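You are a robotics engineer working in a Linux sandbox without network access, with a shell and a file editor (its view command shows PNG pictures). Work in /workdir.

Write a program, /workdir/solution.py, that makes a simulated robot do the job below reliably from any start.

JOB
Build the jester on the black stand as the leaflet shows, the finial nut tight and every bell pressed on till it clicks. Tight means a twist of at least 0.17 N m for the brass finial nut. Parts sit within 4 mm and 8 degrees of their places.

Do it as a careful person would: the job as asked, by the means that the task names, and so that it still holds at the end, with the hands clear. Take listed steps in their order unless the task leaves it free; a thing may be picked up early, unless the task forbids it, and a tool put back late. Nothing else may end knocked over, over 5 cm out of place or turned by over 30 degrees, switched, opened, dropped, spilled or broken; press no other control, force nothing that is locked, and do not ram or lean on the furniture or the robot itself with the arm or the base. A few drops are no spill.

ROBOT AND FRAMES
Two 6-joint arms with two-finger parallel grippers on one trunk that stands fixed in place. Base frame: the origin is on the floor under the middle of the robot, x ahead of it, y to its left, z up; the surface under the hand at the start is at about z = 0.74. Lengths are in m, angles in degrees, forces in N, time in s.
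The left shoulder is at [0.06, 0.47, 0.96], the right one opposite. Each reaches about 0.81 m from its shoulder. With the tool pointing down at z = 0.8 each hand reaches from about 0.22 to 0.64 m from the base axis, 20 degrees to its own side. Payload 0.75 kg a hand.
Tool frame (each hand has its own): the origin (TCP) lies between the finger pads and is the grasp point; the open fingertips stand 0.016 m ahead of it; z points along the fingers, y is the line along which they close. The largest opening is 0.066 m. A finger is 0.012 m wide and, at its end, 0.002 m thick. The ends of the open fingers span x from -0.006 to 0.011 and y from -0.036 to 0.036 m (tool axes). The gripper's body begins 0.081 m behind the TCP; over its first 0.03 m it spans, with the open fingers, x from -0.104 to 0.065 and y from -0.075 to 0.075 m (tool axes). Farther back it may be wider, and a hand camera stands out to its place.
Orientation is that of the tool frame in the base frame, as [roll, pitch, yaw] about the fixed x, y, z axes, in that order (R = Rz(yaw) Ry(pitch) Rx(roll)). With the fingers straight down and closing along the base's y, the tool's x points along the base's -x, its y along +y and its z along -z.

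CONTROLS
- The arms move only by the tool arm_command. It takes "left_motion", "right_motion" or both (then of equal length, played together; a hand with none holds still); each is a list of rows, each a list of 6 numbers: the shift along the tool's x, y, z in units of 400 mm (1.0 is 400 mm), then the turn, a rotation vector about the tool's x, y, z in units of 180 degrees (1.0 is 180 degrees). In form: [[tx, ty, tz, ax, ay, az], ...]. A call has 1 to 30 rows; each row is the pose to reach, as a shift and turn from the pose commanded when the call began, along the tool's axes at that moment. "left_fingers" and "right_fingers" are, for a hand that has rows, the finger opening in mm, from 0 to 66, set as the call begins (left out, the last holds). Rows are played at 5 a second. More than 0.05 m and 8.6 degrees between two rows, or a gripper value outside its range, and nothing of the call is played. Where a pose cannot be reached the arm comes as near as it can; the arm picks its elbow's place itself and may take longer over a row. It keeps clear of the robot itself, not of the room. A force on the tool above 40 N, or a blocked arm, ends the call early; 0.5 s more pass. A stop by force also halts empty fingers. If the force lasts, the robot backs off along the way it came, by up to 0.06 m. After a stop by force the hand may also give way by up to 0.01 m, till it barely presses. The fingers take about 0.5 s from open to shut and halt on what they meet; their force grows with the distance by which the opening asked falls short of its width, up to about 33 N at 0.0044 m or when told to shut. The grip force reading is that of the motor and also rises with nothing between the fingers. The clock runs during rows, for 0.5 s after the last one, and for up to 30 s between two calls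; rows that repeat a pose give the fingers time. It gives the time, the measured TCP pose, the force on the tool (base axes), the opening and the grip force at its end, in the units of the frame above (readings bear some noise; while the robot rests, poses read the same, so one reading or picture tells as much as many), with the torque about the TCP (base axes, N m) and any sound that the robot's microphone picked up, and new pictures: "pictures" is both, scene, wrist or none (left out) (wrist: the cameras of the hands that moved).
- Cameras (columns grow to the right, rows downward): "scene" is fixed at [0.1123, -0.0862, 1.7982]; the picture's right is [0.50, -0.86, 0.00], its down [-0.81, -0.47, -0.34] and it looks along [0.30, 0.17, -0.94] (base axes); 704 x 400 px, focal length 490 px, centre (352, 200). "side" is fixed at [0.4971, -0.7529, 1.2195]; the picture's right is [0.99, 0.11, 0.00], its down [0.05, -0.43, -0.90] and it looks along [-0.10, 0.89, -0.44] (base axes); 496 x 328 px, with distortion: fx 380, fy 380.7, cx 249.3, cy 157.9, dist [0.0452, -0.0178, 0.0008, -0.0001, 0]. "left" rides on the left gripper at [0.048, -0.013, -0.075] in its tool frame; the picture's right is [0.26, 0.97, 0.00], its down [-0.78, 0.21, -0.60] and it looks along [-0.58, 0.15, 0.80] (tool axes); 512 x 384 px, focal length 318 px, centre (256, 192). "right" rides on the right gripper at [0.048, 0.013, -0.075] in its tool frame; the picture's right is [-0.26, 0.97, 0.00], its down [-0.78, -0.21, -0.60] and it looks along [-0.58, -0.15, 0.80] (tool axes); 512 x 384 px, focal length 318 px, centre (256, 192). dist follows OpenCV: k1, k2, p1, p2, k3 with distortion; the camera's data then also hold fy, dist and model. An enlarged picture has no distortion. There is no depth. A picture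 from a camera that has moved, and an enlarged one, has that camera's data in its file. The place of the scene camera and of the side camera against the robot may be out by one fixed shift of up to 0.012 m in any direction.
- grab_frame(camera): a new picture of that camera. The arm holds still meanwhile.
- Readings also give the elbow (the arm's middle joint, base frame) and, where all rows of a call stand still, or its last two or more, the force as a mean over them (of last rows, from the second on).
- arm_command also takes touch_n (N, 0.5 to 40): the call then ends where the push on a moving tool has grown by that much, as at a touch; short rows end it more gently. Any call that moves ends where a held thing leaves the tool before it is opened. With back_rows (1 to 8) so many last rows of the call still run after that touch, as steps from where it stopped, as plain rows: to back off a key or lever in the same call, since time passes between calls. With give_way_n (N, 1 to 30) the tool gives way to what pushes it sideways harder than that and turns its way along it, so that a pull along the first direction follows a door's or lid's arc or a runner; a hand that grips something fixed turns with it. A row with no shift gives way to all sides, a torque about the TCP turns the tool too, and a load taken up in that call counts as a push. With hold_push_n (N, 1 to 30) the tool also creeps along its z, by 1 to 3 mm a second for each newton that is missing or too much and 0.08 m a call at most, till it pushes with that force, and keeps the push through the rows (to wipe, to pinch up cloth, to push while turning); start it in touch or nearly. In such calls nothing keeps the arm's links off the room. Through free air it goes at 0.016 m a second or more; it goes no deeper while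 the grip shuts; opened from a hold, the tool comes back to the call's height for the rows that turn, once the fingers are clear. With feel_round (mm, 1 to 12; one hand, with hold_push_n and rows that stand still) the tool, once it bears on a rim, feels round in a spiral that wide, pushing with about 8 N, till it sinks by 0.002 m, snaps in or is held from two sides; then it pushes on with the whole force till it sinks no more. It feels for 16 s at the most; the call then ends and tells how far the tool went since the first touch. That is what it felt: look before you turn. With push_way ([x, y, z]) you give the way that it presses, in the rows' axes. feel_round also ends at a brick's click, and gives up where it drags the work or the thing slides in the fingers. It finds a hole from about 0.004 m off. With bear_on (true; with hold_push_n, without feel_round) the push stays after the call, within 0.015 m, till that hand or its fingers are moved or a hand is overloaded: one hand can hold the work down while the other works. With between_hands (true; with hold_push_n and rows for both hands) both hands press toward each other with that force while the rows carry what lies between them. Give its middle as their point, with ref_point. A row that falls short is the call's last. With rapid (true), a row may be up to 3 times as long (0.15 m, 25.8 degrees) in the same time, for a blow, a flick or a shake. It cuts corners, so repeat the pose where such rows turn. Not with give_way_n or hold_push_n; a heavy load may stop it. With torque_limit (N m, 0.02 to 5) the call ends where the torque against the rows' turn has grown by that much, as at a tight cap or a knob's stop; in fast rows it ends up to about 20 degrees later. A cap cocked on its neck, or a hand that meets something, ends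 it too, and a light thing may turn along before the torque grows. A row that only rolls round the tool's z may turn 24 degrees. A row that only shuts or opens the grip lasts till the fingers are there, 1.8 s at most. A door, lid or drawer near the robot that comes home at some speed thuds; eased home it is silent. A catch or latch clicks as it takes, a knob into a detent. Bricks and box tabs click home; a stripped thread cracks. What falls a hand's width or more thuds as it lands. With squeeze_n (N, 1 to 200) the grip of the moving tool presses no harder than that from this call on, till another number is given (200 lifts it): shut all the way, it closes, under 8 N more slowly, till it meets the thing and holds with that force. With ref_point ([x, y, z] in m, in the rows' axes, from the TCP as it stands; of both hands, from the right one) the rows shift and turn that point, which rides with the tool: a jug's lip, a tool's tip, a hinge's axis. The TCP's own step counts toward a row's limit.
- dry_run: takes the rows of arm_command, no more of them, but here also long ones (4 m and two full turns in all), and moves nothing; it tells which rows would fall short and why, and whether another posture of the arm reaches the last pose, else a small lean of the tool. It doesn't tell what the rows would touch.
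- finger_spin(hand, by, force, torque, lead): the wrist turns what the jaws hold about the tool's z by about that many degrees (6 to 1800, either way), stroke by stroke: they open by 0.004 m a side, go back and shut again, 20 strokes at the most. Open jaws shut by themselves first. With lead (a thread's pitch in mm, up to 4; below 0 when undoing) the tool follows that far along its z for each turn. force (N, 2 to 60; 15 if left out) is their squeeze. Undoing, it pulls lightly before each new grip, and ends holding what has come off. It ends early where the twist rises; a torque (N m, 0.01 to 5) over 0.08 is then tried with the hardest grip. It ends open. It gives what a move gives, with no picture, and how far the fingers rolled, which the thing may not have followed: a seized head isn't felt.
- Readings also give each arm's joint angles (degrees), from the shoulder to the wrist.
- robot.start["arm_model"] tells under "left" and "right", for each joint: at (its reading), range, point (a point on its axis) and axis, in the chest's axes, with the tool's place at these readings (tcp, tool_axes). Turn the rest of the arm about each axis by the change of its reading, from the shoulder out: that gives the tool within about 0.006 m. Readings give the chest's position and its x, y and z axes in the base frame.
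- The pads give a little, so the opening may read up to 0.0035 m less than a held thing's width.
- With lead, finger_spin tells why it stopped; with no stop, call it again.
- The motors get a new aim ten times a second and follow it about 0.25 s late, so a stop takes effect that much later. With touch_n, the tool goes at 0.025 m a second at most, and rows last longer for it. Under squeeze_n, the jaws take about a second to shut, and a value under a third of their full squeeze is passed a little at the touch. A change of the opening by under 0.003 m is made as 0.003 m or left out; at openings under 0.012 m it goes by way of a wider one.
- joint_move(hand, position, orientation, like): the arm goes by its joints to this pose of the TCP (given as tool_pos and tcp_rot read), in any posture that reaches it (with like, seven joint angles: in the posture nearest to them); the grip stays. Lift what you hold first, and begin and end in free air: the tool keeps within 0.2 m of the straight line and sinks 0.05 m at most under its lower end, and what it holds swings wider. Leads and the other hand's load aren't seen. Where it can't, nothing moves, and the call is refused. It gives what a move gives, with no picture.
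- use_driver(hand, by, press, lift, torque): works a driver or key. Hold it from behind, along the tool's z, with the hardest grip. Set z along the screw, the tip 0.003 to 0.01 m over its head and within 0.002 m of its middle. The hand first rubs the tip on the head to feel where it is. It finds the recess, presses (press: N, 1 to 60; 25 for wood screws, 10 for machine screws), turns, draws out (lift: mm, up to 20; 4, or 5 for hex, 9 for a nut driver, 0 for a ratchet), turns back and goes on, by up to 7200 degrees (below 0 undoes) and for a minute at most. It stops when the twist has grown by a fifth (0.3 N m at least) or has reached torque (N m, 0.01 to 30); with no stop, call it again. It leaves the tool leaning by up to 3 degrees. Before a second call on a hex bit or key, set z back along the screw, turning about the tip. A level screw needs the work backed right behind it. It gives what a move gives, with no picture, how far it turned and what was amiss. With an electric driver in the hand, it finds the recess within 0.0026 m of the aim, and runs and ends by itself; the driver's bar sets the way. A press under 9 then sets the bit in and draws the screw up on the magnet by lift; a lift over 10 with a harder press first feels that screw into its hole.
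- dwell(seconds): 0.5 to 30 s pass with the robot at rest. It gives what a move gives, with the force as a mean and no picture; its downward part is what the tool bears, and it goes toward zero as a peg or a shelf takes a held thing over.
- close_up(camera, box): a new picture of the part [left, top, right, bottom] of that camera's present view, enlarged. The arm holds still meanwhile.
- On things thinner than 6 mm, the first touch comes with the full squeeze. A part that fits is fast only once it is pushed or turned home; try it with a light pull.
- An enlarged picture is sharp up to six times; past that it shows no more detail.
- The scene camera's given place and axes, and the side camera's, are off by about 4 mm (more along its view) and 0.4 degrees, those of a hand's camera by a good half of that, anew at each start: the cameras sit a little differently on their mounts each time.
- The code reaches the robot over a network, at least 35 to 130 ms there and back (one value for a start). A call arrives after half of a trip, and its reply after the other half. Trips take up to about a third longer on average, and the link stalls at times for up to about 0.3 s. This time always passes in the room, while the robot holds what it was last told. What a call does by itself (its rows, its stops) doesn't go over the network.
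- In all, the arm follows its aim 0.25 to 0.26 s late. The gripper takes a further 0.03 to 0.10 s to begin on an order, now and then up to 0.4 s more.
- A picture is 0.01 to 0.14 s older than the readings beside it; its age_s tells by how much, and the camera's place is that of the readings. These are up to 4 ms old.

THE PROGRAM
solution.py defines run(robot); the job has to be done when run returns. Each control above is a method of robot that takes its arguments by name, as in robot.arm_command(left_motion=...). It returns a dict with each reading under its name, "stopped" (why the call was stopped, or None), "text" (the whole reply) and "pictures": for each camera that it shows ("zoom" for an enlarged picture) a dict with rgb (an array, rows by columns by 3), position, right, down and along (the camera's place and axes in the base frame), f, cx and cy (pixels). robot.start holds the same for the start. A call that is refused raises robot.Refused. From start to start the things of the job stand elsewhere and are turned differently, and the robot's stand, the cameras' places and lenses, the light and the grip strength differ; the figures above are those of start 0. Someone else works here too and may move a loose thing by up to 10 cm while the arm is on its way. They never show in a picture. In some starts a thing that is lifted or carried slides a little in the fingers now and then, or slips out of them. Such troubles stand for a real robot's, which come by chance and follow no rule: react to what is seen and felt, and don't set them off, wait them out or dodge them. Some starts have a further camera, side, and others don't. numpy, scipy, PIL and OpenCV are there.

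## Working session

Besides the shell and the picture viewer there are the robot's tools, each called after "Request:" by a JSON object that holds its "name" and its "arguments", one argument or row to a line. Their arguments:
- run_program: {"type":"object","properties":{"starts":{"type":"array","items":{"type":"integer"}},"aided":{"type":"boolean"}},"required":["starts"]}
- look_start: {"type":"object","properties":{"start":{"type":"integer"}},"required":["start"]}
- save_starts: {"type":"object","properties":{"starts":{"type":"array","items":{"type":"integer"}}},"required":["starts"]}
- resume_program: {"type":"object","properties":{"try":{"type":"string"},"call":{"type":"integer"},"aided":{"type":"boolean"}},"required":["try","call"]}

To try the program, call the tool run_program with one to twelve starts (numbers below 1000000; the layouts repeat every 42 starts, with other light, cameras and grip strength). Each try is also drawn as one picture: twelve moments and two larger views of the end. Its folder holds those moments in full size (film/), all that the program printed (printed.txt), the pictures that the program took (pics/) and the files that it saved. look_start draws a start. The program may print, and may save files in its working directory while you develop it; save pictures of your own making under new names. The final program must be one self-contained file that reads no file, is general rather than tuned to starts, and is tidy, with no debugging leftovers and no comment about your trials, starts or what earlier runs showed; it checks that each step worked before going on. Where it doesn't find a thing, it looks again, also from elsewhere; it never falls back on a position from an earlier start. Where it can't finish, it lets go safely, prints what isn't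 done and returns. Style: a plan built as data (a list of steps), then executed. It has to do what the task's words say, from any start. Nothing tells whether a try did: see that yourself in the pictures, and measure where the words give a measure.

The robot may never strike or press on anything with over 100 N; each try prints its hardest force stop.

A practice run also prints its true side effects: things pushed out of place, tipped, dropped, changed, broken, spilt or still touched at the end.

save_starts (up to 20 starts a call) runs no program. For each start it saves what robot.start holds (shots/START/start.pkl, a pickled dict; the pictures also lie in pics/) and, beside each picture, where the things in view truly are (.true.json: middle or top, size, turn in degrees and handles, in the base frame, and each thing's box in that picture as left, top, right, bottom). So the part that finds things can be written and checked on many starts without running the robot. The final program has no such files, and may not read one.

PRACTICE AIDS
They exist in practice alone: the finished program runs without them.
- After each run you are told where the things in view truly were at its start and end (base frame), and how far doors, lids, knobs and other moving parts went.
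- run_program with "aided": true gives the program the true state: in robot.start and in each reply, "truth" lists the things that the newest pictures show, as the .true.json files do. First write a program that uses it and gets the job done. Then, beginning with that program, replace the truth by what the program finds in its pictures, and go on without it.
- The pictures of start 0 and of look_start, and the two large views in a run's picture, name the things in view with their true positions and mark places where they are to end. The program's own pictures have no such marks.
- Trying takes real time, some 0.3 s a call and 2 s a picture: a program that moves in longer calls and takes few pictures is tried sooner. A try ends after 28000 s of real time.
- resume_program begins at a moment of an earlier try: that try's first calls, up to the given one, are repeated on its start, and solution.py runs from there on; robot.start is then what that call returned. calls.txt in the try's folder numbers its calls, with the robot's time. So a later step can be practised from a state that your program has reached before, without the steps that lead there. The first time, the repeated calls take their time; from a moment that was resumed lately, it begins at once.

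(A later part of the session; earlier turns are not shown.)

```bash
cd /workdir && cat src/f_arm.py src/g_bench.py
```

```text
# ---------------------------------------------------------------- driving an arm

STIFFNESS = np.array([160, 250, 230, 75, 75, 10])
LEARNING = np.array([0.45, 0.6, 0.6, 0.4, 0.4, 0.3])
LARGEST_BIAS = np.array([0.2, 1.2, 1, 0.45, 0.45, 0.45]) * DEG


class Arm:
    """Moves one arm along joint paths, making up for the friction in its joints."""

    def __init__(self, robot, side):
        self.robot, self.side = robot, side
        start = robot.start
        mount = inverse(self.read_pose(start)) @ stated_pose(start['pictures'][side])
        self.chain = Chain(start['arm_model'][side], np.round(start['chest position'], 3), mount)
        self.held = self.grip = None
        self.heard = ''
        self.note(start)
        self.aim = self.q
        self.lag = np.zeros(6)
        self.bias = np.zeros((2, 6))
        self.forward = np.ones(6, int)
        self.gain = np.ones(3)
        self.sightings = []

    def read_pose(self, reply):
        angles = Rotation.from_euler('xyz', reply[self.side + '_tcp_rot'], degrees=True)
        return frame(angles.as_rotvec(), reply[self.side + '_tool_pos'])

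    def note(self, reply):
        self.reply = reply
        self.q = self.chain.read_joints(self.read_pose(reply))
        self.width = reply[self.side + '_gripper_width']
        self.force = np.array(reply.get(self.side + '_mean force', reply[self.side + '_force']))
        self.wrench = np.r_[self.force, reply[self.side + '_torque']]
        self.heard += str(reply.get('heard', ''))
        if self.held:
            self.held.pose = self.pose @ self.grip

    @property
    def pose(self):
        return self.chain.tool(self.q)

    @property
    def is_empty(self):
        return self.width < 3 * MM

    @property
    def clicked(self):
        return 'snap' in self.heard or 'click' in self.heard

    def take_aim(self):
        """Commands the aim outright: rows only add to the commanded pose, which a row that falls short changes."""
        pose = self.chain.tool(self.aim, true=False)
        with contextlib.suppress(self.robot.Refused):
            self.note(self.robot.joint_move(
                hand=self.side, position=origin(pose).tolist(), like=self.reply[self.side + '_joint angles'],
                orientation=Rotation.from_matrix(pose[:3, :3]).as_euler('xyz', degrees=True).tolist()))

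    def play(self, aims, opening=None, **options):
        """Sends joint aims as rows."""
        aims = self.paced([self.aim] + list(aims), 0.045, 8 * DEG)
        if opening is not None:
            options[self.side + '_fingers'] = float(np.clip(opening / MM, 0, 66))
        for first in range(0, len(aims), 30):
            batch = aims[first:first + 30]
            moves = inverse(self.chain.tool(self.aim, true=False)) @ self.chain.tool(batch, true=False)
            options[self.side + '_motion'] = np.hstack([origin(moves) / 0.4, rotvec_of(moves) / np.pi]).tolist()
            self.note(self.robot.arm_command(**options))
            self.aim = batch[-1]
            if self.reply['stopped']:
                self.aim, self.lag = self.q, np.zeros(6)
                raise Setback('the %s arm was stopped: %s' % (self.side, self.reply['stopped']))

    def paced(self, path, length, angle):
        """The path after its first point, in steps no longer than given."""
        steps = []
        for a, b in zip(path, path[1:]):
            poses = self.chain.tool(np.linspace(a, b, 9))
            pieces = 8 * gap(poses[:-1], poses[1:])
            count = max(norm(pieces[:, :3], axis=1).max() / length, norm(pieces[:, 3:], axis=1).max() / angle,
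                        abs(b - a).max() / angle)
            steps.extend(np.linspace(a, b, int(count) + 2)[1:])
        return np.array(steps)

    def dead_band(self, q):
        """How far the aim leads each joint when it turns backward, and when it turns forward."""
        frames = self.chain.frames(q)
        load = norm(((origin(frames[3]) + origin(frames[6])) / 2 - self.chain.shoulder)[:2])
        return np.array([[-0.16, -0.9 - 3.1 * load, -0.75, -0.2, -0.18, -0.2],
                         [0.16, -0.17, -0.05, 0.2, 0.18, 0.2]]) * DEG + self.bias

    @property
    def goal(self):
        """The joint angles last asked for."""
        return self.aim - self.lag

    def load(self, point, forces):
        """How far the aim has to lead the joints for a point of the tool to exert these forces."""
        return forces @ self.chain.jacobian(self.q, point)[:3] / STIFFNESS

    def led(self, path, load=0.):
        """Aims that make the joints follow the path in spite of their friction, and not creep where they rest."""
        aims, last, rested = [], self.goal, 0
        for q in path:
            rested, band = np.where(abs(q - last) > 1e-5, 0, rested + 1), self.dead_band(q) + load
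            self.forward = np.where(rested, self.forward, q > last)
            self.lag = np.select([rested == 0, rested > 3], [band[self.forward, range(6)], band.mean(0)], self.lag)
            aims.append(q + self.lag)
            last = q
        return aims

    def follow(self, path, pace=0.04, **options):
        """Goes through the joint angles of the path, slowing down at each."""
        steps, last = [], self.goal
        for q in path:
            leg = np.r_[[last], self.paced([last, q], pace, 7 * DEG)]
            steps += list(leg[1:-1]) + [q + share * (leg[-2] - q) for share in (0.4, 0.1, 0)]
            last = q
        return self.play(self.led(steps + [last] * 2), **options)

    def line(self, end, count=4):
        """Joint angles along the straight way from the pose last asked for, as far as the joints allow."""
        start = self.chain.tool(self.goal)
        path = self.chain.joints(nudged(start, np.linspace(0, 1, count + 1)[1:, None] * gap(start, end)))
        return np.clip(path, JOINT_LIMITS[0] - 4 * DEG, JOINT_LIMITS[1] + 4 * DEG)

    def glide(self, end, pace=0.005, **options):
        length = norm(gap(self.chain.tool(self.goal), end) * [1, 1, 1, 0.1, 0.1, 0.1])
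        path = self.line(end, int(length / pace) + 2)
        easing = [path[-1] + share * (path[-2] - path[-1]) for share in (0.4, 0.1, 0)]
        return self.play(self.led(list(path[:-1]) + easing), **options)

    def slide(self, by, pace=0.005, **options):
        return self.glide(shift(by) @ self.chain.tool(self.goal), pace, **options)

    def fingers(self, opening, rows=4, **options):
        """Stays where it is, pushing on nothing, and sets the fingers."""
        self.lag = self.dead_band(self.q).mean(0)
        self.play([self.q + self.lag] * rows, opening, **options)

    def ease(self):
        self.fingers(None, 2)

    def exert(self, q, point, forces):
        """Aims so far beyond a posture that a point of the tool, if held up there, exerts these forces in turn."""
        here, lower = self.chain.joints(shift([0 * Z, -5 * MM * Z]) @ self.chain.tool(q))
        self.forward = (lower > here - 1e-6).astype(int)
        lags = self.dead_band(q)[self.forward, range(6)] + self.load(point, forces)
        self.lag = lags[-1]
        self.play(q + lags)

    def learn(self, q):
        """Corrects the dead band by how far the free arm has stopped from a posture."""
        self.bias[self.forward, range(6)] += np.clip(LEARNING * (q - self.q), -0.3 * DEG, 0.3 * DEG)
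        self.bias = np.clip(self.bias, -LARGEST_BIAS, LARGEST_BIAS)

    def settle(self, pose, way, point=FINGERTIP, within=0.4 * MM, tries=5):
        """Closes in on a pose, each joint turning as it will further along the way, till a point is in line."""
        q, onward = self.chain.joints(shift([0 * way, 8 * MM * way]) @ pose)
        if leeway(q) < -4 * DEG:
            raise Setback('the %s arm does not reach there' % self.side)
        least = np.array([0.3, 0.3, 0.4, 0.7, 0.7, 0.8]) * DEG
        run_up = np.where(onward < q - 1e-6, -1, 1) * np.maximum(abs(onward - q), least)
        for _ in range(tries):
            start = list(self.paced([self.goal, q - 1.3 * run_up], 0.008, 4 * DEG))
            self.play(self.led(start + [q - run_up * share for share in (1.3, 1, 0.6, 0.3, 0.12, 0.03, 0, 0)]))
            self.learn(q)
            miss = carry(self.pose, point) - carry(pose, point)
            if norm(np.cross(miss, way)) < within and abs(miss @ way) < 3 * within:
                break
        return miss

    def bodies(self, q=None, width=None):
        """The shapes of the fingers, the palm and the forearm, each with its pose."""
        frames = self.chain.frames(self.q if q is None else q)
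        half = (self.width if width is None else width) / 2
        return ([(FINGERS[side], frames[6] @ shift(side * half * Y)) for side in FINGERS]
                + [(PALM, frames[6]), (FOREARM, frames[3] @ shift(-self.chain.fore * X))])


# ---------------------------------------------------------------- the bench: what is where, and free ways

LEVELS = (0.83, 0.88, 0.94, 1, 1.06, 1.14)


class Room:
    """What one arm has to keep clear of."""

    def __init__(self, bench, arm, bodies=None, tight=False):
        self.bench, self.arm, self.margins = bench, arm, (0, 0, 0 if tight else 8 * MM, 18 * MM)
        bodies = bodies or bench.bodies(arm.held) + bench.other(arm).bodies()
        skins = np.concatenate([carry(pose, shape.skin) for shape, pose in bodies])
        self.tree = cKDTree(skins, balanced_tree=False, compact_nodes=False)

    def room_for(self, points):
        """The least distance of some points from anything; the floor, being well known, may come nearer."""
        distances = self.tree.query(points, eps=0.15, distance_upper_bound=0.045)[0]
        heights = points[..., 2] - self.bench.floor(points) + MM
        return np.minimum(distances, heights + np.clip(heights, 0, 3 * MM)).min(-1)

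    def clearance(self, q, width, laden=False):
        """The least distance between the arm and anything else, for each of a stack of postures."""
        rooms = [self.room_for(carry(pose, shape.skin)) - margin
                 for (shape, pose), margin in zip(self.arm.bodies(q, width), self.margins)]
        if laden and self.arm.held:
            load = thinned(self.arm.held.kind.shape.skin, 5 * MM)
            rooms.append(self.room_for(carry(self.arm.chain.tool(q) @ self.arm.grip, load)))
        return np.minimum(np.min(rooms, 0), 0.03)

    def route(self, goal):
        """A joint path to the goal that keeps well clear, except near its ends."""
        arm, chain, start, width = self.arm, self.arm.chain, self.arm.goal, self.arm.width
        ends = np.array([start, goal])
        end_rooms = self.clearance(ends, width, True) - 1.5 * MM

        def moved(q, level=0., drawn_in=0., step=0 * Z):
            pose = chain.tool(q, true=False) @ shift(step)
            inward = unit((chain.shoulder - origin(pose)) * [1, 1, 0])
            lifted = shift(max(level - pose[2, 3], 0) * Z + drawn_in * inward) @ pose
            return np.clip(chain.read_joints(lifted), *JOINT_LIMITS)

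        @functools.lru_cache(None)
        def is_free(a, b, margin):
            steps = arm.paced(np.array([a, b]), 0.015, 5 * DEG)
            for some in (steps[::-5], steps):
                travelled = abs((some[:, None] - ends) * [0.5, 0.5, 0.35, 0.15, 0.2, 0.03]).max(-1)
                if (self.clearance(some, width, True) < np.minimum(margin, (end_rooms + 0.25 * travelled).min(1))).any():
                    return False
            return True

        def exits(q):
            steps = [-0.1 * Z, *np.c_[ring_of(0.05, 8), [-0.1] * 8], *np.c_[ring_of(0.07, 8), [-0.02] * 8]]
            ways = [[q, moved(q, step=step)] for step in steps]
            return [way for way in ways if is_free(*map(tuple, way), 0.008)][:4] + [[q]]

        def outer_legs():
            yield [start], [goal]
            yield from itertools.product(exits(start), exits(goal))

        for leaving, arriving in outer_legs():
            for margin, drawn_in, level in itertools.product((0.022, 0.008), (0, 0.08, 0.2), LEVELS):
                up, first, last, down = (moved(leaving[-1], level), moved(leaving[-1], level, drawn_in),
                                         moved(arriving[-1], level, drawn_in), moved(arriving[-1], level))
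                for middle in ([], [first], [last], [first, last], [up, first, last, down]):
                    path = leaving + middle + arriving[::-1]
                    if all(is_free(tuple(a), tuple(b), margin) for a, b in zip(path, path[1:])):
                        return path[1:]
        raise NoWay('the %s arm has no free way' % arm.side)


class Bench:
    """The robot, and all that is known of the things before it."""

    def __init__(self, robot):
        self.robot = robot
        self.arms = [Arm(robot, side) for side in ('left', 'right')]
        self.mat = np.eye(4)
        self.things, self.phantoms = [], []
        self.setbacks, self.dice = 0, np.random.default_rng(0)

    def whims(self, count):
        """Random costs that grow with the setbacks of the present job, so that a new try is made in a new way."""
        return 1.2 * self.setbacks * self.dice.random(count)

    def other(self, arm):
        return self.arms[arm is self.arms[0]]

    def nearest_arm(self, point):
        return min(self.arms, key=lambda arm: norm(point - arm.chain.shoulder))

    def those(self, kind):
        return [thing for thing in self.things if thing.kind is kind]

    def misses(self, kind):
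        return len(self.those(kind)) < STOCK.count(kind)

    def is_taken(self, point, *without):
        return any(norm(thing.middle - point) < 9 * MM for thing in self.things if thing not in without)

    def forget(self, thing):
        self.things.remove(thing)
        self.phantoms.append(thing)

    def move(self, thing, pose):
        """Notes a thing's new pose; what is fitted on it goes along."""
        for other in self.things:
            if other.host is thing:
                self.move(other, pose @ inverse(thing.pose) @ other.pose)
        thing.pose = pose

    def follow(self, thing, pose):
        """Notes a built thing's new pose; if it is on the post, the stand has gone along."""
        if thing.host and thing.host.kind is STAND:
            self.move(thing.host, shift(origin(pose - thing.pose) * [1, 1, 0]) @ thing.host.pose)
        self.move(thing, pose)

    def bodies(self, *without):
        return [thing.body for thing in self.things if thing not in without]

    def on_mat(self, points, margin=0.):
        return (abs(carry(inverse(self.mat), points)[..., :2]) < MAT_HALF - margin).all(-1)

    def floor(self, points):
        """The height of the arms' feet, of the robot's own bench, of the mat or of the table."""
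        x, y = points[..., 0], abs(points[..., 1]) - self.arms[0].chain.shoulder[1]
        return np.select([(x < 0.16) & (abs(y) < 0.095), x < 0.185, self.on_mat(points, -2 * MM)],
                         [1., 0.835, MAT_Z], TABLE_Z)

    def travel(self, arm, goal, opening=None):
        arm.follow(Room(self, arm).route(goal), 0.03 if arm.held else 0.04)
        if opening and abs(opening - arm.width) > 3 * MM:
            arm.fingers(opening)
        arm.take_aim()

    def make_way_for(self, arm):
        if not self.other(arm).held:
            self.park(self.other(arm))

    def park(self, arm):
        posture = np.array([np.copysign(35, arm.chain.shoulder[1]), -20, 105, 0, 85, 0]) * DEG
        if abs(arm.goal - posture).max() > 5 * DEG:
            self.travel(arm, posture)

    def shoot(self, arm, point=None, radius=None):
        """A picture from the hand's camera, enlarged to so much round a point if one is given."""
        chain = arm.chain
        if point is None:
            reply = self.robot.grab_frame(camera=arm.side)
        else:
            whole = Picture(self.robot.start['pictures'][arm.side], arm.pose @ chain.lens)
            half = np.clip(radius * whole.focal / norm(point - origin(whole.pose)) / whole.size[1], 1 / 12, 0.5)
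            half = np.round(half * 128) / 128 * whole.size
            middle = np.clip(np.round(whole.project(point)), half, whole.size - half)
            box = np.r_[middle - half, middle + half].astype(int).tolist()
            reply = self.robot.close_up(camera=arm.side, box=box)
        data = reply['pictures'][arm.side if point is None else 'zoom']
        arm.heard += str(reply.get('heard', ''))
        arm.q = chain.read_joints(stated_pose(data) @ inverse(chain.mount))
        picture = Picture(data, arm.pose @ chain.lens, arm.gain)
        picture.hands = arm.bodies()[:2] + self.other(arm).bodies()
        return picture

    def sight_grid(self, arm):
        """Takes a whole picture and improves the arm's calibration by the grid in it."""
        chain, picture = arm.chain, self.shoot(arm)
        slope = chain.predict(arm.q)[1]
        expected = slope @ chain.covariance @ slope.T + READING_NOISE
        seen = locate_on_grid(picture, self.mat, expected)
        if seen:
            off = gap(picture.pose, seen[0])
            if off @ np.linalg.solve(expected + seen[1], off) < 150:
                arm.sightings.append((arm.q, *seen))
                chain.calibrate(arm.sightings)
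                picture.pose = arm.pose @ chain.lens
        return picture

    def overlook(self, arm, point, roll, height=0.33):
        """Brings the camera high over a point, as nearly as it can, the wrist rolled so far."""
        heading, tilt = lattice(range(-180, 180, 15), range(0, 41, 5)).T * DEG
        poses = tool_axes(heading + azimuth(point - arm.chain.shoulder), tilt, heading + roll)
        cameras = poses @ arm.chain.lens
        sights = swing(cameras, unit([0, -0.1, 1]))
        q = arm.chain.joints(shift(point + sights * height / sights[:, 2:] - origin(cameras)) @ poses)
        self.travel(arm, q[np.argmin(strain(q) + (np.arccos(-sights[:, 2]) / (20 * DEG)) ** 2)], FULLY_OPEN)

    def postures(self, arm, point, distance, ways):
        """Postures from which the camera looks at a point, the best for looking along one of the ways first."""
        heading, tilt, roll = lattice(range(-180, 180, 20), range(0, 61, 10), range(-135, 181, 45)).T * DEG
        poses = tool_axes(heading + azimuth(point - arm.chain.shoulder), tilt, roll)
        sight = distance * unit([0, -0.33, 1])
        poses = shift(point - carry(poses @ arm.chain.lens, sight)) @ poses
        q = arm.chain.joints(poses)
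        agreement = swing(poses @ arm.chain.lens, unit(sight)) @ np.reshape(ways, (-1, 3)).T
        astray = np.arccos(np.clip(agreement.max(1), -1, 1))
        costs = strain(q) + (astray / (18 * DEG)) ** 2 + 0.1 * norm(q - arm.goal, axis=1) + self.whims(len(q))
        order = np.argsort(costs)[:min(150, np.isfinite(costs).sum())]
        return q[order], costs[order]

    def vantage(self, arm, things, ways, point, radius):
        """A free posture from which the camera sees so much of some things round a point."""
        probes = np.concatenate([carry(thing.pose, thing.kind.shape.skin) for thing in things])
        probes = probes[norm(probes - point, axis=1) < radius]
        probes = probes[::len(probes) // 40 + 1]
        room, margin, options = Room(self, arm), 0.028 if self.other(arm).held else 0.012, []
        screens = self.bodies(*things) + self.other(arm).bodies()
        for farther in (0, 0.05, 0.11):
            for q, cost in zip(*self.postures(arm, point, 0.14 + radius + farther, ways)):
                cost += 12 * farther
                if options and cost > min(option[0] for option in options):
                    break
                if all(room.clearance(q, width) > margin for width in (FULLY_OPEN, FULLY_OPEN / 3)):
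                    camera = Picture(self.robot.start['pictures'][arm.side], arm.chain.predict(q)[0])
                    depths = nearest_faces(camera, screens, camera.project(probes))[0]
                    options.append((cost + 15 * np.mean(depths < carry(inverse(camera.pose), probes)[:, 2] - 0.01), q))
        if not options:
            raise Setback('the %s camera cannot get a view of the %s' % (arm.side, things[0].kind.name))
        return cheapest(options)[1]

    def view(self, arm, posture):
        """Goes to a posture and takes a whole picture."""
        self.travel(arm, posture, FULLY_OPEN)
        return self.sight_grid(arm)

    def views(self, arm, thing, tilt=35, point=None, radius=None):
        """The whole and the close pictures of a thing from two sides."""
        point = thing.middle if point is None else point
        radius = radius or thing.kind.shape.radius + 10 * MM
        self.make_way_for(arm)
        ways = swing(tool_axes(azimuth(point - arm.chain.shoulder) + np.array([-48, 48]) * DEG, tilt * DEG), Z)
        return tuple(zip(*[(self.view(arm, self.vantage(arm, [thing], way, point, radius)), self.shoot(arm, point, radius))
                           for way in ways]))

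    def refit(self, thing, freedom, pictures, poses=None, shape=None):
        """The best fit of a thing, going out from its own pose or from each of some others."""
        return max((fit(shape or thing.kind.shape, pose, freedom, pictures, self.bodies(thing))
                    for pose in ([thing.pose] if poses is None else poses)), key=lambda f: f.merit)
```

```bash
cd /workdir && cat src/j_survey.py src/k_hands.py; cat exp/dev0.py; cat exp/trace.py
```

```text
# ---------------------------------------------------------------- looking over the bench

OUTLOOKS = {'left': [(0, 0.2, 0), (-0.04, 0.33, 80), (0.04, 0.3, 155), (-0.05, 0.08, -80), (0.03, 0.25, -155),
                     (0.02, -0.05, 40)],
            'right': [(-0.04, -0.1, 0), (0.12, -0.2, 80), (0.05, -0.3, 155), (-0.05, -0.33, -80),
                      (-0.03, -0.17, -155), (0.12, -0.38, -40)]}


def locate_mat(bench):
    for arm in bench.arms:
        arm.take_aim()
        bench.park(arm)
    shots = [reply['pictures']['scene'] for reply in (bench.robot.start, bench.robot.grab_frame(camera='scene'))]
    between_arms = lattice(np.arange(0.36, 0.58, 0.01), np.arange(-0.2, 0.3, 0.01), [MAT_Z])
    gain = Picture(shots[1], stated_pose(shots[1])).balance(between_arms)
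    bench.mat, share = find_mat([Picture(shot, stated_pose(shot), gain) for shot in shots])
    if share < 0.3:
        raise Setback('the mat is not in sight')


def calibrate(bench, arm):
    """Calibrates an arm on the mat's grid and its camera on its fingers; returns the pictures taken."""
    chain, pictures, postures = arm.chain, [], []
    for x, y, roll in OUTLOOKS[arm.side]:
        bench.overlook(arm, carry(bench.mat, [x, y, 0]), roll * DEG)
        if not pictures:
            places = lattice(np.arange(-0.14, 0.14, 0.005), np.arange(-0.38, 0.38, 0.005), [0])
            arm.gain = arm.gain * bench.shoot(arm).balance(carry(bench.mat, places))
        pictures.append(bench.sight_grid(arm))
        postures.append(arm.q)
    if len(arm.sightings) < 4:
        raise Setback('the %s camera does not make out the grid' % arm.side)
    from_tool = [Picture(picture.data, chain.mount, arm.gain, slack=0.) for picture in pictures]
    fingers = fit(OPEN, np.eye(4), free(2 * MM, 0.25, about=origin(chain.mount)), from_tool)
    chain.fix_camera(inverse(fingers.pose) @ chain.mount)
    chain.calibrate(arm.sightings)
    for picture, q in zip(pictures, postures):
        picture.pose, picture.hands[:2] = chain.predict(q)[0], arm.bodies(q)[:2]
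    bench.park(arm)
    return pictures


def survey(bench):
    locate_mat(bench)
    take_stock(bench, [picture for arm in bench.arms for picture in calibrate(bench, arm)])


def take_stock(bench, pictures):
    """Looks in the pictures for all the things that are not known."""
    search = Search(bench, pictures, bench.things)
    for number, kind in enumerate(STOCK):
        if len(bench.those(kind)) == STOCK[:number].count(kind):
            search.find(kind)


def look_for(bench, kind):
    """Looks round the place where a kind of thing was last missed, then ever wider, till a loose one is known."""
    missed = [thing.middle for thing in bench.phantoms if thing.kind is kind]
    rounds = [missed[-1] + np.c_[ring_of(0.06, 4), [0] * 4]] if missed and bench.setbacks < 2 else []
    rounds += [carry(bench.mat, lattice(xs, ys, [0])) for xs, ys in
               (([-0.07, 0.12], np.linspace(-0.4, 0.4, 6)), ([-0.1, 0.05, 0.2], np.linspace(-0.52, 0.48, 7)))]
    for points in rounds:
        pictures = []
        for number, point in enumerate(sorted(points, key=lambda point: point[1])):
            arm = bench.nearest_arm(point)
            bench.make_way_for(arm)
            bench.overlook(arm, np.r_[point[:2], MAT_Z], wrapped(2.2 * number, 5.2))
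            pictures.append(bench.sight_grid(arm))
        take_stock(bench, pictures)
        if any(not thing.host for thing in bench.those(kind)):
            return
    raise Setback('no %s is in sight' % kind.name)


def follow_rack(bench, rack, pictures):
    seen = bench.refit(rack, free([4 * MM, 4 * MM, 0], [0, 0, 2.5]), pictures)
    if seen.share > 0.4 * RACK.clarity and seen.length > 0.06:
        rack.pose = seen.pose


def inspect(bench, thing):
    """Finds out from close by just how a loose thing lies; forgets it if it is not there."""
    kind, arm, supposed = thing.kind, bench.nearest_arm(thing.middle), thing.pose
    for _ in range(3):
        whole, pictures = bench.views(arm, thing)
        for rack in bench.those(RACK):
            if (abs(carry(inverse(rack.pose), thing.middle)) < [0.11, 0.17, 0.1]).all():
                follow_rack(bench, rack, whole)
        before, others = thing.middle, bench.bodies(thing)
        seen = best_fit(kind, [thing.pose], 4 * MM, 8, pictures, others)
        for _ in range(2):
            seen = best_fit(kind, look_alikes(kind, seen.pose), 2.5 * MM, 12, pictures, others)
            if kind not in HORNS and seen.share > 0.75 * kind.clarity:
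                break
        if seen.share < 0.25 * kind.clarity or kind in BELLS and bench.is_taken(carry(seen.pose, kind.shape.middle), thing):
            break
        thing.pose = seen.pose
        if seen.share > 0.62 * kind.clarity and norm(thing.middle - before) < 6 * MM:
            return
    thing.pose = supposed
    bench.forget(thing)
    raise Setback('the %s is not where it was' % kind.name)


# ---------------------------------------------------------------- taking, passing and setting down

PINCH = FINGERTIP - 4 * MM * Z
EXACT = 0.05 * MM


def reach_for(bench, arm, thing, grasp):
    """Takes a last look at a thing and brings the fingers to it; returns its pose."""
    kind = thing.kind
    bench.make_way_for(arm)
    arm.fingers(grasp.opening)
    bench.travel(arm, arm.chain.joints(backed(thing.pose @ grasp.frame, STAND_OFF)))
    bench.sight_grid(arm)
    picture = bench.shoot(arm, thing.middle, kind.shape.radius + 8 * MM)
    metres, degrees = (1.5 * MM, 2.5) if bench.other(arm).held else ([1.5 * MM, 1.5 * MM, 0.3 * MM], [0.7, 0.7, 1.5])
    seen = bench.refit(thing, free(metres, degrees, about=thing.middle - origin(thing.pose)), [picture])
    if seen.share < 0.45 * kind.clarity:
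        raise Setback('the %s has moved' % kind.name)
    tool = seen.pose @ grasp.frame
    arm.glide(backed(tool, 0.03))
    arm.settle(backed(tool, 0.02), tool[:3, 2], within=0.6 * MM)
    arm.glide(tool, 3 * MM)
    if norm(carry(arm.pose, FINGERTIP) - carry(tool, FINGERTIP)) > 4 * MM:
        raise Setback('the fingers do not get round the %s' % kind.name)
    return seen.pose


def close_on(bench, arm, thing, grasp, squeeze=200):
    pose = reach_for(bench, arm, thing, grasp)
    arm.fingers(0, 7, squeeze_n=squeeze)
    if arm.width < 0.8 * grasp.width - 3 * MM:
        raise Setback('the fingers missed the %s' % thing.kind.name)
    grip = inverse(arm.pose) @ pose
    arm.held, arm.grip = thing, shift(-carry(grip @ grasp.frame, PINCH)[1] * Y) @ grip


def slit_poses(arm, picture):
    """For places along the fingers, the pose of the held bell that lays the slits in its top on dark lines."""
    bell, pose = arm.held.kind, arm.pose @ arm.grip
    centre, radius = carry(pose, bell.shape.middle), bell.grasps.width[0] / 2
    sight = origin(picture.pose) - centre
    pixels = MM * picture.focal / norm(sight)
    light = np.log(cv2.GaussianBlur(picture.rgb.mean(2), (0, 0), 0.15 * pixels) + 8)
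    disc = cv2.getStructuringElement(cv2.MORPH_ELLIPSE, (2 * int(0.9 * pixels) + 1,) * 2)
    lines = cv2.GaussianBlur(ramp(cv2.morphologyEx(light, cv2.MORPH_BLACKHAT, disc), 0.15, 0.6), (0, 0), 0.25 * pixels)
    pitch, roll, yaw = lattice(range(-150, 151, 5), range(-24, 25, 6), range(-42, 43, 6)).T * DEG
    turns = turn(arm.pose[:3, 1], pitch) @ turn(arm.pose[:3, 0], roll) @ frame(rotvec_of(pose)) @ turn(Z, yaw)
    spokes = swing(turns, swing(tool_axes(*lattice(range(0, 360, 90), range(4, 56, 7)).T * DEG), -Z))
    facing = ramp(spokes @ unit(sight), 0.2, 0.5)
    for middle in centre + np.outer(np.r_[0:-13:-1.5, 1.5, 3] * MM, arm.pose[:3, 2]):
        marks = dot(sample(lines, picture.project(middle + radius * spokes)) - 0.2, facing) + np.cos(pitch) - roll ** 2
        yield shift(middle) @ turns[marks.argmax()] @ shift(-bell.shape.middle)


def slipped_poses(arm):
    """The held thing's supposed pose, and those after the turns that it may make between the fingers."""
    wide = arm.held.kind.lean > 90
    slips = lattice([0, -20, 20], [0, -20, 20, -40, 40], [0, -22, 22]) if wide else np.outer([0, -12, 12], Y)
    return arm.pose @ frame(slips * DEG, PINCH) @ shift(-PINCH) @ arm.grip


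def fit_grip(bench, arm, pictures):
    """Finds out from pictures how the held thing sits in the fingers."""
    thing, kind = arm.held, arm.held.kind
    if arm.is_empty:
        raise Setback('the %s has left the fingers' % kind.name)
    poses = list(slit_poses(arm, pictures[0])) if kind in BELLS else slipped_poses(arm)
    freedom = free([MM, 0.4 * MM, MM], [2, 3, 2], arm.pose, swing(arm.pose, PINCH - origin(arm.grip)))
    seen = bench.refit(thing, freedom, pictures, poses[:1], SLIT_BELLS.get(kind))
    if kind in BELLS or seen.share < 0.9 * kind.clarity:
        other = bench.refit(thing, freedom * (1 if kind in BELLS else 3), pictures, poses, SLIT_BELLS.get(kind))
        seen = seen.or_else(other, 1.25)
    if seen.share < 0.45 * kind.clarity:
        raise Setback('the %s is not made out in the fingers' % kind.name)
    thing.pose, arm.grip = seen.pose, inverse(arm.pose) @ seen.pose


def check_grip(bench, arm):
    """Looks at the held thing; returns the picture."""
    picture = bench.shoot(arm, arm.held.middle, min(arm.held.kind.shape.radius + 12 * MM, 0.055))
    picture.slack = EXACT
    fit_grip(bench, arm, [picture])
    return picture


def draw_out(bench, arm, rack):
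    """Draws a horn upright out of the loose rack; where that comes along, it goes back and tries at a slight lean."""
    horn, start = arm.held, arm.pose

    def look():
        check_grip(bench, arm)
        seen = bench.refit(rack, free(2.5 * MM, 1.5, about=tenon - origin(rack.pose)), [bench.shoot(arm)])
        return carry(seen.pose @ inverse(rack.pose), tenon)[2] if seen.share > 0.4 * RACK.clarity else np.nan

    def go(height):
        arm.glide(frame(lean, tenon + height * Z) @ upright @ inverse(arm.grip), 2 * MM)

    tenon = carry(horn.pose, -TENON / 2 * MM * Z)
    rest, leans = look(), itertools.cycle(np.r_[[0 * Z], np.c_[ring_of(2.5 * DEG, 4), [0] * 4]])
    tenon, upright = carry(horn.pose, -TENON / 2 * MM * Z), turn(Z, azimuth(horn.pose[:3, 0])) @ shift(TENON / 2 * MM * Z)
    lean, drawn = next(leans), 0.
    for _ in range(10):
        go(drawn + 8 * MM)
        if look() > rest + 3 * MM:
            lean = next(leans)
            go(max(drawn - 2 * MM, 0))
        drawn = horn.pose[2, 3] - tenon[2] - TENON / 2 * MM
        if drawn > (TENON + 2) * MM:
            return follow_rack(bench, rack, [bench.shoot(arm)])
    arm.glide(start, 2 * MM)
    let_go(arm)
    raise Setback('the %s sticks in the rack' % horn.kind.name)


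def lift_off(bench, arm):
    """Takes the held thing straight up till it is free."""
    thing, end = arm.held, shift(lift_for(bench, arm.held) * Z) @ arm.pose
    for rack in bench.those(RACK) * (thing.kind in HORNS):
        if (abs(carry(inverse(rack.pose) @ thing.pose, -TENON * MM * Z)) < [0.015, 0.1, 0.02]).all():
            draw_out(bench, arm, rack)
    arm.glide(end)


def pick_up(bench, arm, thing, grasp, squeeze=200):
    thing.lay = thing.pose
    close_on(bench, arm, thing, grasp, squeeze)
    lift_off(bench, arm)
    arm.fingers(0, 2, squeeze_n=200)
    check_grip(bench, arm)


def lift_for(bench, thing):
    """How far a thing has to go straight up to be free."""
    post = carry(bench.those(STAND)[0].pose, POST_TOP * MM * Z) - origin(thing.pose)
    return max(LIFT, post[2] + 0.015) if norm(post[:2]) < 10 * MM else LIFT


def let_go(arm):
    arm.held = None
    arm.fingers(arm.width + 10 * MM)
    arm.glide(backed(arm.pose, STAND_OFF), 4 * MM)


def set_down(bench, arm, puts=None):
    """Sets the held thing down where it will be easy to take again, for these puts if any are given."""
    thing = arm.held
    for poses in resting_poses(bench, arm, [arm, puts.arm] if puts and thing.kind not in HORNS else bench.arms):
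        holds = Holds(bench, arm, thing, present_grasp(arm), poses, LIFT)
        if holds.best(0)[0] < np.inf:
            holds.strains += puts.handiness(bench, thing, poses)[:, None] if puts else 0
            pose = holds.best(0)[1]
            tool = pose @ inverse(arm.grip)
            with contextlib.suppress(NoWay):
                bench.make_way_for(arm)
                bench.travel(arm, arm.chain.joints(shift(LIFT * Z) @ tool))
                arm.settle(shift(8 * MM * Z) @ tool, -Z, within=1.5 * MM)
                arm.glide(shift(-1.5 * MM * Z) @ tool, 2 * MM)
                return let_go(arm)
    raise Setback('there is no way to set the %s down' % thing.kind.name)


def hand_over(bench, giver, puts):
    thing, taker = giver.held, puts.arm
    cost, pose, grasp = Meeting(bench, thing, present_grasp(giver), puts).best(0)
    if cost == np.inf:
        raise Setback('the %s cannot be passed on as it is held' % thing.kind.name)
    bench.travel(giver, giver.chain.joints(pose @ inverse(giver.grip)))
    check_grip(bench, giver)
    close_on(bench, taker, thing, grasp)
    let_go(giver)
    check_grip(bench, taker)
    bench.park(giver)


def easiest_pick(bench, thing):
    """The cost, the grasp and the arm for just getting hold of a thing, be it awkwardly."""
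    return cheapest((*best_grasp(Holds(bench, arm, thing, grasps, thing.pose, lift_for(bench, thing))), arm)
                    for arm in bench.arms for grasps in (thing.kind.grasps, thing.kind.makeshifts))


def relay(bench, thing, puts=None):
    """Moves a thing to a handier place on the mat."""
    cost, grasp, arm = easiest_pick(bench, thing)
    if cost == np.inf:
        raise Setback('neither hand can get hold of the %s' % thing.kind.name)
    pick_up(bench, arm, thing, grasp, 12)
    set_down(bench, arm, puts)


def fetch(bench, thing, seats, rise, sight_seat):
    """Gets a thing into a hand that can seat it, by way of the other hand or the mat if need be; returns that arm."""
    kind = thing.kind
    for detour in DETOUR * np.array([1, 3, 20, 20]):
        inspect(bench, thing)
        picks = {arm: Holds(bench, arm, thing, kind.grasps, thing.pose, lift_for(bench, thing)) for arm in bench.arms}
        puts = {arm: Holds(bench, arm, thing, kind.grasps, seats, rise) for arm in bench.arms}
        put_cost, _, fitter = cheapest((*best_grasp(puts[arm]), arm) for arm in bench.arms)
        if put_cost == np.inf:
            raise Setback('neither hand can bring the %s to its place' % kind.name)
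        ways = [(*best_grasp(picks[arm], puts[arm]), arm, arm) for arm in bench.arms]
        if kind in HORNS and cheapest(ways)[0] > DETOUR:
            ways += [(*best_grasp(picks[giver], Meeting(bench, thing, kind.grasps, puts[taker]), patience=50), giver, taker)
                     for giver, taker in itertools.permutations(bench.arms) if picks[giver].costs.min() < np.inf]
        cost, grasp, picker, arm = cheapest(ways)
        if cost < DETOUR or cost < easiest_pick(bench, thing)[0] + put_cost + detour:
            sight_seat(arm)
            pick_up(bench, picker, thing, grasp)
            if picker is not arm:
                hand_over(bench, picker, puts[arm])
            return arm
        relay(bench, thing, puts[fitter])
    raise Setback('the %s does not come to lie handily' % kind.name)
import re,pickle,builtins,time,os,traceback
from PIL import Image
np.set_printoptions(linewidth=200,suppress=True,precision=2)
_lf=open('log.txt','w')
def print(*a): builtins.print(*a,file=_lf,flush=True)
def fmt(T): return np.r_[origin(T)/MM,Rotation.from_matrix(T[:3,:3]).as_euler('xyz',degrees=True)]
U6=np.array([MM]*3+[DEG]*3)
class Spy:
    def __init__(s,r): s.r=r; s.n=0; s.truth=[]; s.start=r.start; s.Refused=r.Refused
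    def __getattr__(s,k):
        def f(**a):
            s.n+=1; o=getattr(s.r,k)(**a); s.truth=o.get('truth') or s.truth
            for l in o['text'].split('\n'):
                if re.search('heard|sound|click|thud|crack|stopped|left the|slip',l,re.I): print('   >>',s.n,l[:200])
            return o
        return f
_k=[0]
def show(name,pics,bodies,others=()):
    ims=[]
    for pic in pics:
        im=np.clip(pic.rgb,0,255).astype(np.uint8).copy()
        for i,(sh,po) in enumerate(bodies):
            e=Edges(pic,sh,po,list(others)+[b for j,b in enumerate(bodies) if j!=i],1.2*MM)
            b,m=e.pulls(np.zeros(len(e.uv)),0.25*MM)
            for (u,v),w in zip(e.uv,b): cv2.circle(im,(int(u*16),int(v*16)),14,(0,255,0) if w>.3 else (255,0,255),-1,cv2.LINE_AA,4)
        cv2.putText(im,f'{_k[0]} {name}',(4,18),0,.6,(255,255,0),2); ims.append(cv2.resize(im,(512,384)))
    Image.fromarray(np.hstack(ims)).save(f'x{_k[0]:03d}_{name.split()[0]}.jpg',quality=90); _k[0]+=1
class _P(pickle.Pickler):
    def persistent_id(s,o):
        if isinstance(o,Spy): return 'robot'
        if isinstance(o,(Kind,Shape,type)):
            for k,v in globals().items():
                if v is o: return k
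def save(obj,robot,name):
    with open(f'ck_{robot.n:04d}{"s"*(name=="setback")}.pkl','wb') as f: _P(f).dump((obj,robot.start,robot.n))
    print('CHECKPOINT',robot.n,name)
def restore(robot):
    import glob
    t=robot.start['t']
    for f in sorted(glob.glob('/workdir/runs/*/ck_*.pkl'),key=os.path.getmtime,reverse=True):
        if RESUME in f:
            class U(pickle.Unpickler):
                def persistent_load(s,k): return robot if k=='robot' else globals()[k]
            obj,robot.start,robot.n=U(open(f,'rb')).load(); return obj
import sys
_R=[None]; _t0=time.time(); STOP=None; PROFILE=False; RESUMES={}; SHOW=True
_print0=print
def print(*a): _print0('%4d'%_R[0].n,*a)
def _v(x): return '['+' '.join('%.1f'%v for v in x)+']'
def _name(shape): return ([k.name for k in STOCK if k.shape is shape]+['?'])[0]
_fit=fit; _refit=Bench.refit
def refit(B,t,fr,pictures,poses=None,shape=None):
    f=_refit(B,t,fr,pictures,poses,shape); who=sys._getframe(1).f_code.co_name
    if who in ('reach_for','sight_host','is_seated','follow_host','take_bearings','align','look','follow_rack','find_stand'):
        print('  ',who,t.kind.name,'%.2f'%f.share,_v(gap(t.pose,f.pose)/U6),'#%d'%_k[0])
        if SHOW and (who!='align' or f.share<.5*t.kind.clarity): show(who+' '+t.kind.name,pictures,[(shape or t.kind.shape,f.pose)],B.bodies(t))
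    return f
Bench.refit=refit
_views=Bench.views
def views(s,*a,**k): r=list(_views(s,*a,**k)); s_last[:]=r; return r
s_last=[]; Bench.views=views
_inspect=inspect
def inspect(B,t):
    m=t.middle
    try: _inspect(B,t)
    finally:
      if s_last:
        f=_fit(*t.body,free(.1*MM,0),s_last[1],B.bodies(t),1); print('   inspect',t.kind.name,'%.2f'%f.share,_v(t.middle/MM),'moved %.1f tilt %.0f'%(norm(m-t.middle)/MM,np.arccos(min(1,t.pose[2,2]))/DEG),'#%d'%_k[0]); show('inspect',s_last[1],[t.body],B.bodies(t))
_cg=fit_grip
def fit_grip(B,a,ps):
    g=a.grip; t=a.held
    try: return _cg(B,a,ps)
    finally:
        sh=SLIT_BELLS.get(t.kind,t.kind.shape); f=_fit(sh,a.pose@a.grip,free(.1*MM,0),ps,B.bodies(t),1); d=shift(-PINCH)@a.grip@inverse(g)@shift(PINCH)
        print('   grip%d %.2f'%(len(ps),f.share),_v(gap(np.eye(4),d)/U6),'w %.1f'%(a.width/MM),'#%d'%_k[0]); show('grip',ps,[(sh,a.pose@a.grip)],B.bodies(t))
_tb=Guide.take_bearings
def _bear(s): _tb(s); print('   bearings',_v(s.miss/MM),'slip %.0f'%(s.slip/DEG),'vantages',len(s.vantages))
Guide.take_bearings=_bear
_wg=Guide.wriggle
def _wrig(s): r=_wg(s); print('    wriggle',r,_v(s.twist/DEG),_v(s.miss/MM)); return r
Guide.wriggle=_wrig
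_fs=follow_face
def follow_face(B,a):
    S=B.those(STAND)[0]; p=S.pose; _fs(B,a); print('   follow_face',_v(gap(p,S.pose)/U6),'#%d'%_k[0]); show('stand',s_last[0],[t.body for t in B.things if t.host or t is S])
_co=close_on
def close_on(B,a,t,g,*x):
    T=t.pose@g.frame; print('  take',a.side,t.kind.name,'cost %.1f w %.0f/%.0f lean %.0f tilt %.0f'%(g.cost,g.width/MM,g.opening/MM,np.arccos(-T[2,2])/DEG,np.arcsin(abs(T[2,1]))/DEG),_v(carry(g.frame,PINCH)/MM))
    _co(B,a,t,g,*x); print('   shut w %.1f'%(a.width/MM),_v((carry(a.grip@g.frame,FINGERTIP)-FINGERTIP)/MM))
_sink=Guide.sink
def sink(s,h,*a):
    m=s.miss; r=_sink(s,h,*a); print('   sink',_v(m/MM),'->',_v(s.miss/MM),r,'F',_v(s.arm.force),'lean %.0f'%(np.arccos(-s.arm.pose[2,2])/DEG)); return r
Guide.sink=sink
_press=Guide.press
def press(s,F): _press(s,F); print('    press',F,_v(s.miss/MM),'F',_v(s.arm.force))
Guide.press=press
def _wrap(name):
    f=globals()[name]
    def g(*a,**k): print(' ',name); return f(*a,**k)
    globals()[name]=g
for _n in ('relay','set_down','hand_over','look_for','free_hands','draw_out','find_stand','is_fast'): _wrap(_n)
_af=open('arms.txt','w'); _note=Arm.note
def note(s,r):
    _note(s,r)
    if _R[0] and hasattr(s,'aim'): _af.write('%d %s q %s tip %s F %s w %.1f\n'%(_R[0].n,s.side[0],'['+' '.join('%.2f'%v for v in s.q/DEG)+']',_v(carry(s.pose,FINGERTIP)/MM),_v(s.force),s.width/MM)); _af.flush()
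Arm.note=note
_play=Arm.play
def play(s,*a,**k):
    _play(s,*a,**k); _af.write('      %s goal-q %s tipgoal %s\n'%(sys._getframe(1).f_code.co_name,'['+' '.join('%.2f'%v for v in (s.goal-s.q)/DEG)+']',_v(carry(s.chain.tool(s.goal),FINGERTIP)/MM)))
Arm.play=play
class Halt(Exception): pass
MAXSET=99; _fh=free_hands; _ns=[0]
def free_hands(B):
    if sys._getframe(1).f_code.co_name=='stand_back': return _fh(B)
    _ns[0]+=1
    _save(B,B.robot,'setback')
    if _ns[0]>MAXSET: raise Halt
    _fh(B)
_fo=fit_one
def fit_one(B,place,host):
    if any(t.host and t.kind is place.kind and norm(origin(t.pose-host.pose@place.seat))<.01 for t in B.things): return
    if STOP and place.kind.name.endswith(STOP): raise Halt
    print('FIT',place.kind.name,'t %.0f real %.0f'%(B.arms[0].reply['t'],time.time()-_t0)); _fo(B,place,host); B.arms[0].fingers(None,1); save(B,B.robot,place.kind.name)
_st=screw_tight
def screw_tight(B,place,host):
    if not getattr(B,'tight',0): print('SCREW t %.0f real %.0f'%(B.arms[0].reply['t'],time.time()-_t0)); _st(B,place,host); B.tight=1; B.arms[0].fingers(None,1); save(B,B.robot,'tight')
for _s in PLAN: _s.action=globals()[_s.action.__name__]
def _yaw(n): return ([t['yaw'] for t in _R[0].truth if n in t['name']]+[np.nan])[0]
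_tl=Turner.look
def _look(s):
    sh=s.bench.shoot; ps=[]; s.bench.shoot=lambda *x: ps.append(sh(*x)) or ps[-1]
    try: h,t=_tl(s)
    finally: del s.bench.shoot; show('look',ps,[s.crown.body,s.nut.body],s.bench.bodies(s.crown,s.nut))
    print('   look %.0f lean %.0f h %.2f turned %.1f yaw %.1f'%(np.ptp(s.angles)/DEG,np.arcsin(s.grasp[0,2])/DEG,h/MM,t/DEG,azimuth(s.crown.pose[:3,0])/DEG),_v(origin(s.nut.pose)/MM),'TRUE nut %.1f crown %.1f stand %.1f'%(_yaw('nut'),_yaw('crown'),_yaw('stand')),'#%d'%(_k[0]-1)); return h,t
Turner.look=_look
_tf=Turner.feel
def _feel(s,p,e): r=_tf(s,p,e); print('   feel',p,' '.join('%.0f'%(100*t) for t in r)); return r
Turner.feel=_feel
_ex=Arm.exert
def _exert(s,q,p,F):
    m=carry(s.pose,PINCH); _ex(s,q,p,F)
    if sys._getframe(1).f_code.co_name not in ('press',): print('    push',_v(F[0]),_v((carry(s.pose,PINCH)-m)/MM),'F',_v(s.force))
Arm.exert=_exert
_sv,_ms,_run,_Bench=survey,measure_stand,run,Bench
def survey(B):
    if not B.things: _sv(B); print('found',len(B.things))
def measure_stand(B):
    if not getattr(B,'measured',0): _ms(B); B.measured=1; B.arms[0].fingers(None,1); save(B,B.robot,'stand')
def resumed(robot):
    import glob
    t=robot.start['t']; n=os.getcwd().split('_start')[-1]
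    dt,f=min((abs(float(open(f).read())-t),f[:-2]) for f in glob.glob(f'/workdir/runs/*_start{n}/ck_*.pkl.t'))
    print('RESUME',f,dt); assert dt<3
    globals()['RESUME']=f; return restore(robot)
_save=save
def save(B,robot,name): _save(B,robot,name); open(f'ck_{robot.n:04d}.pkl.t','w').write(str(B.arms[0].reply['t']))
def run(robot):
    robot=_R[0]=Spy(robot)
    if robot.start['t']>0:
        B=resumed(robot); Bench.__init__=lambda s,r: s.__dict__.update({'setbacks':0,'dice':np.random.default_rng(0),**B.__dict__})
    import cProfile,pstats; pr=cProfile.Profile(time.process_time)
    if PROFILE: pr.enable()
    try: _run(robot)
    except Halt: pass
    except Exception: print(traceback.format_exc()); raise
    print('END real %.0f cpu %.0f'%(time.time()-_t0,time.process_time()))
    if PROFILE: pr.disable(); pr.dump_stats('prof')
```

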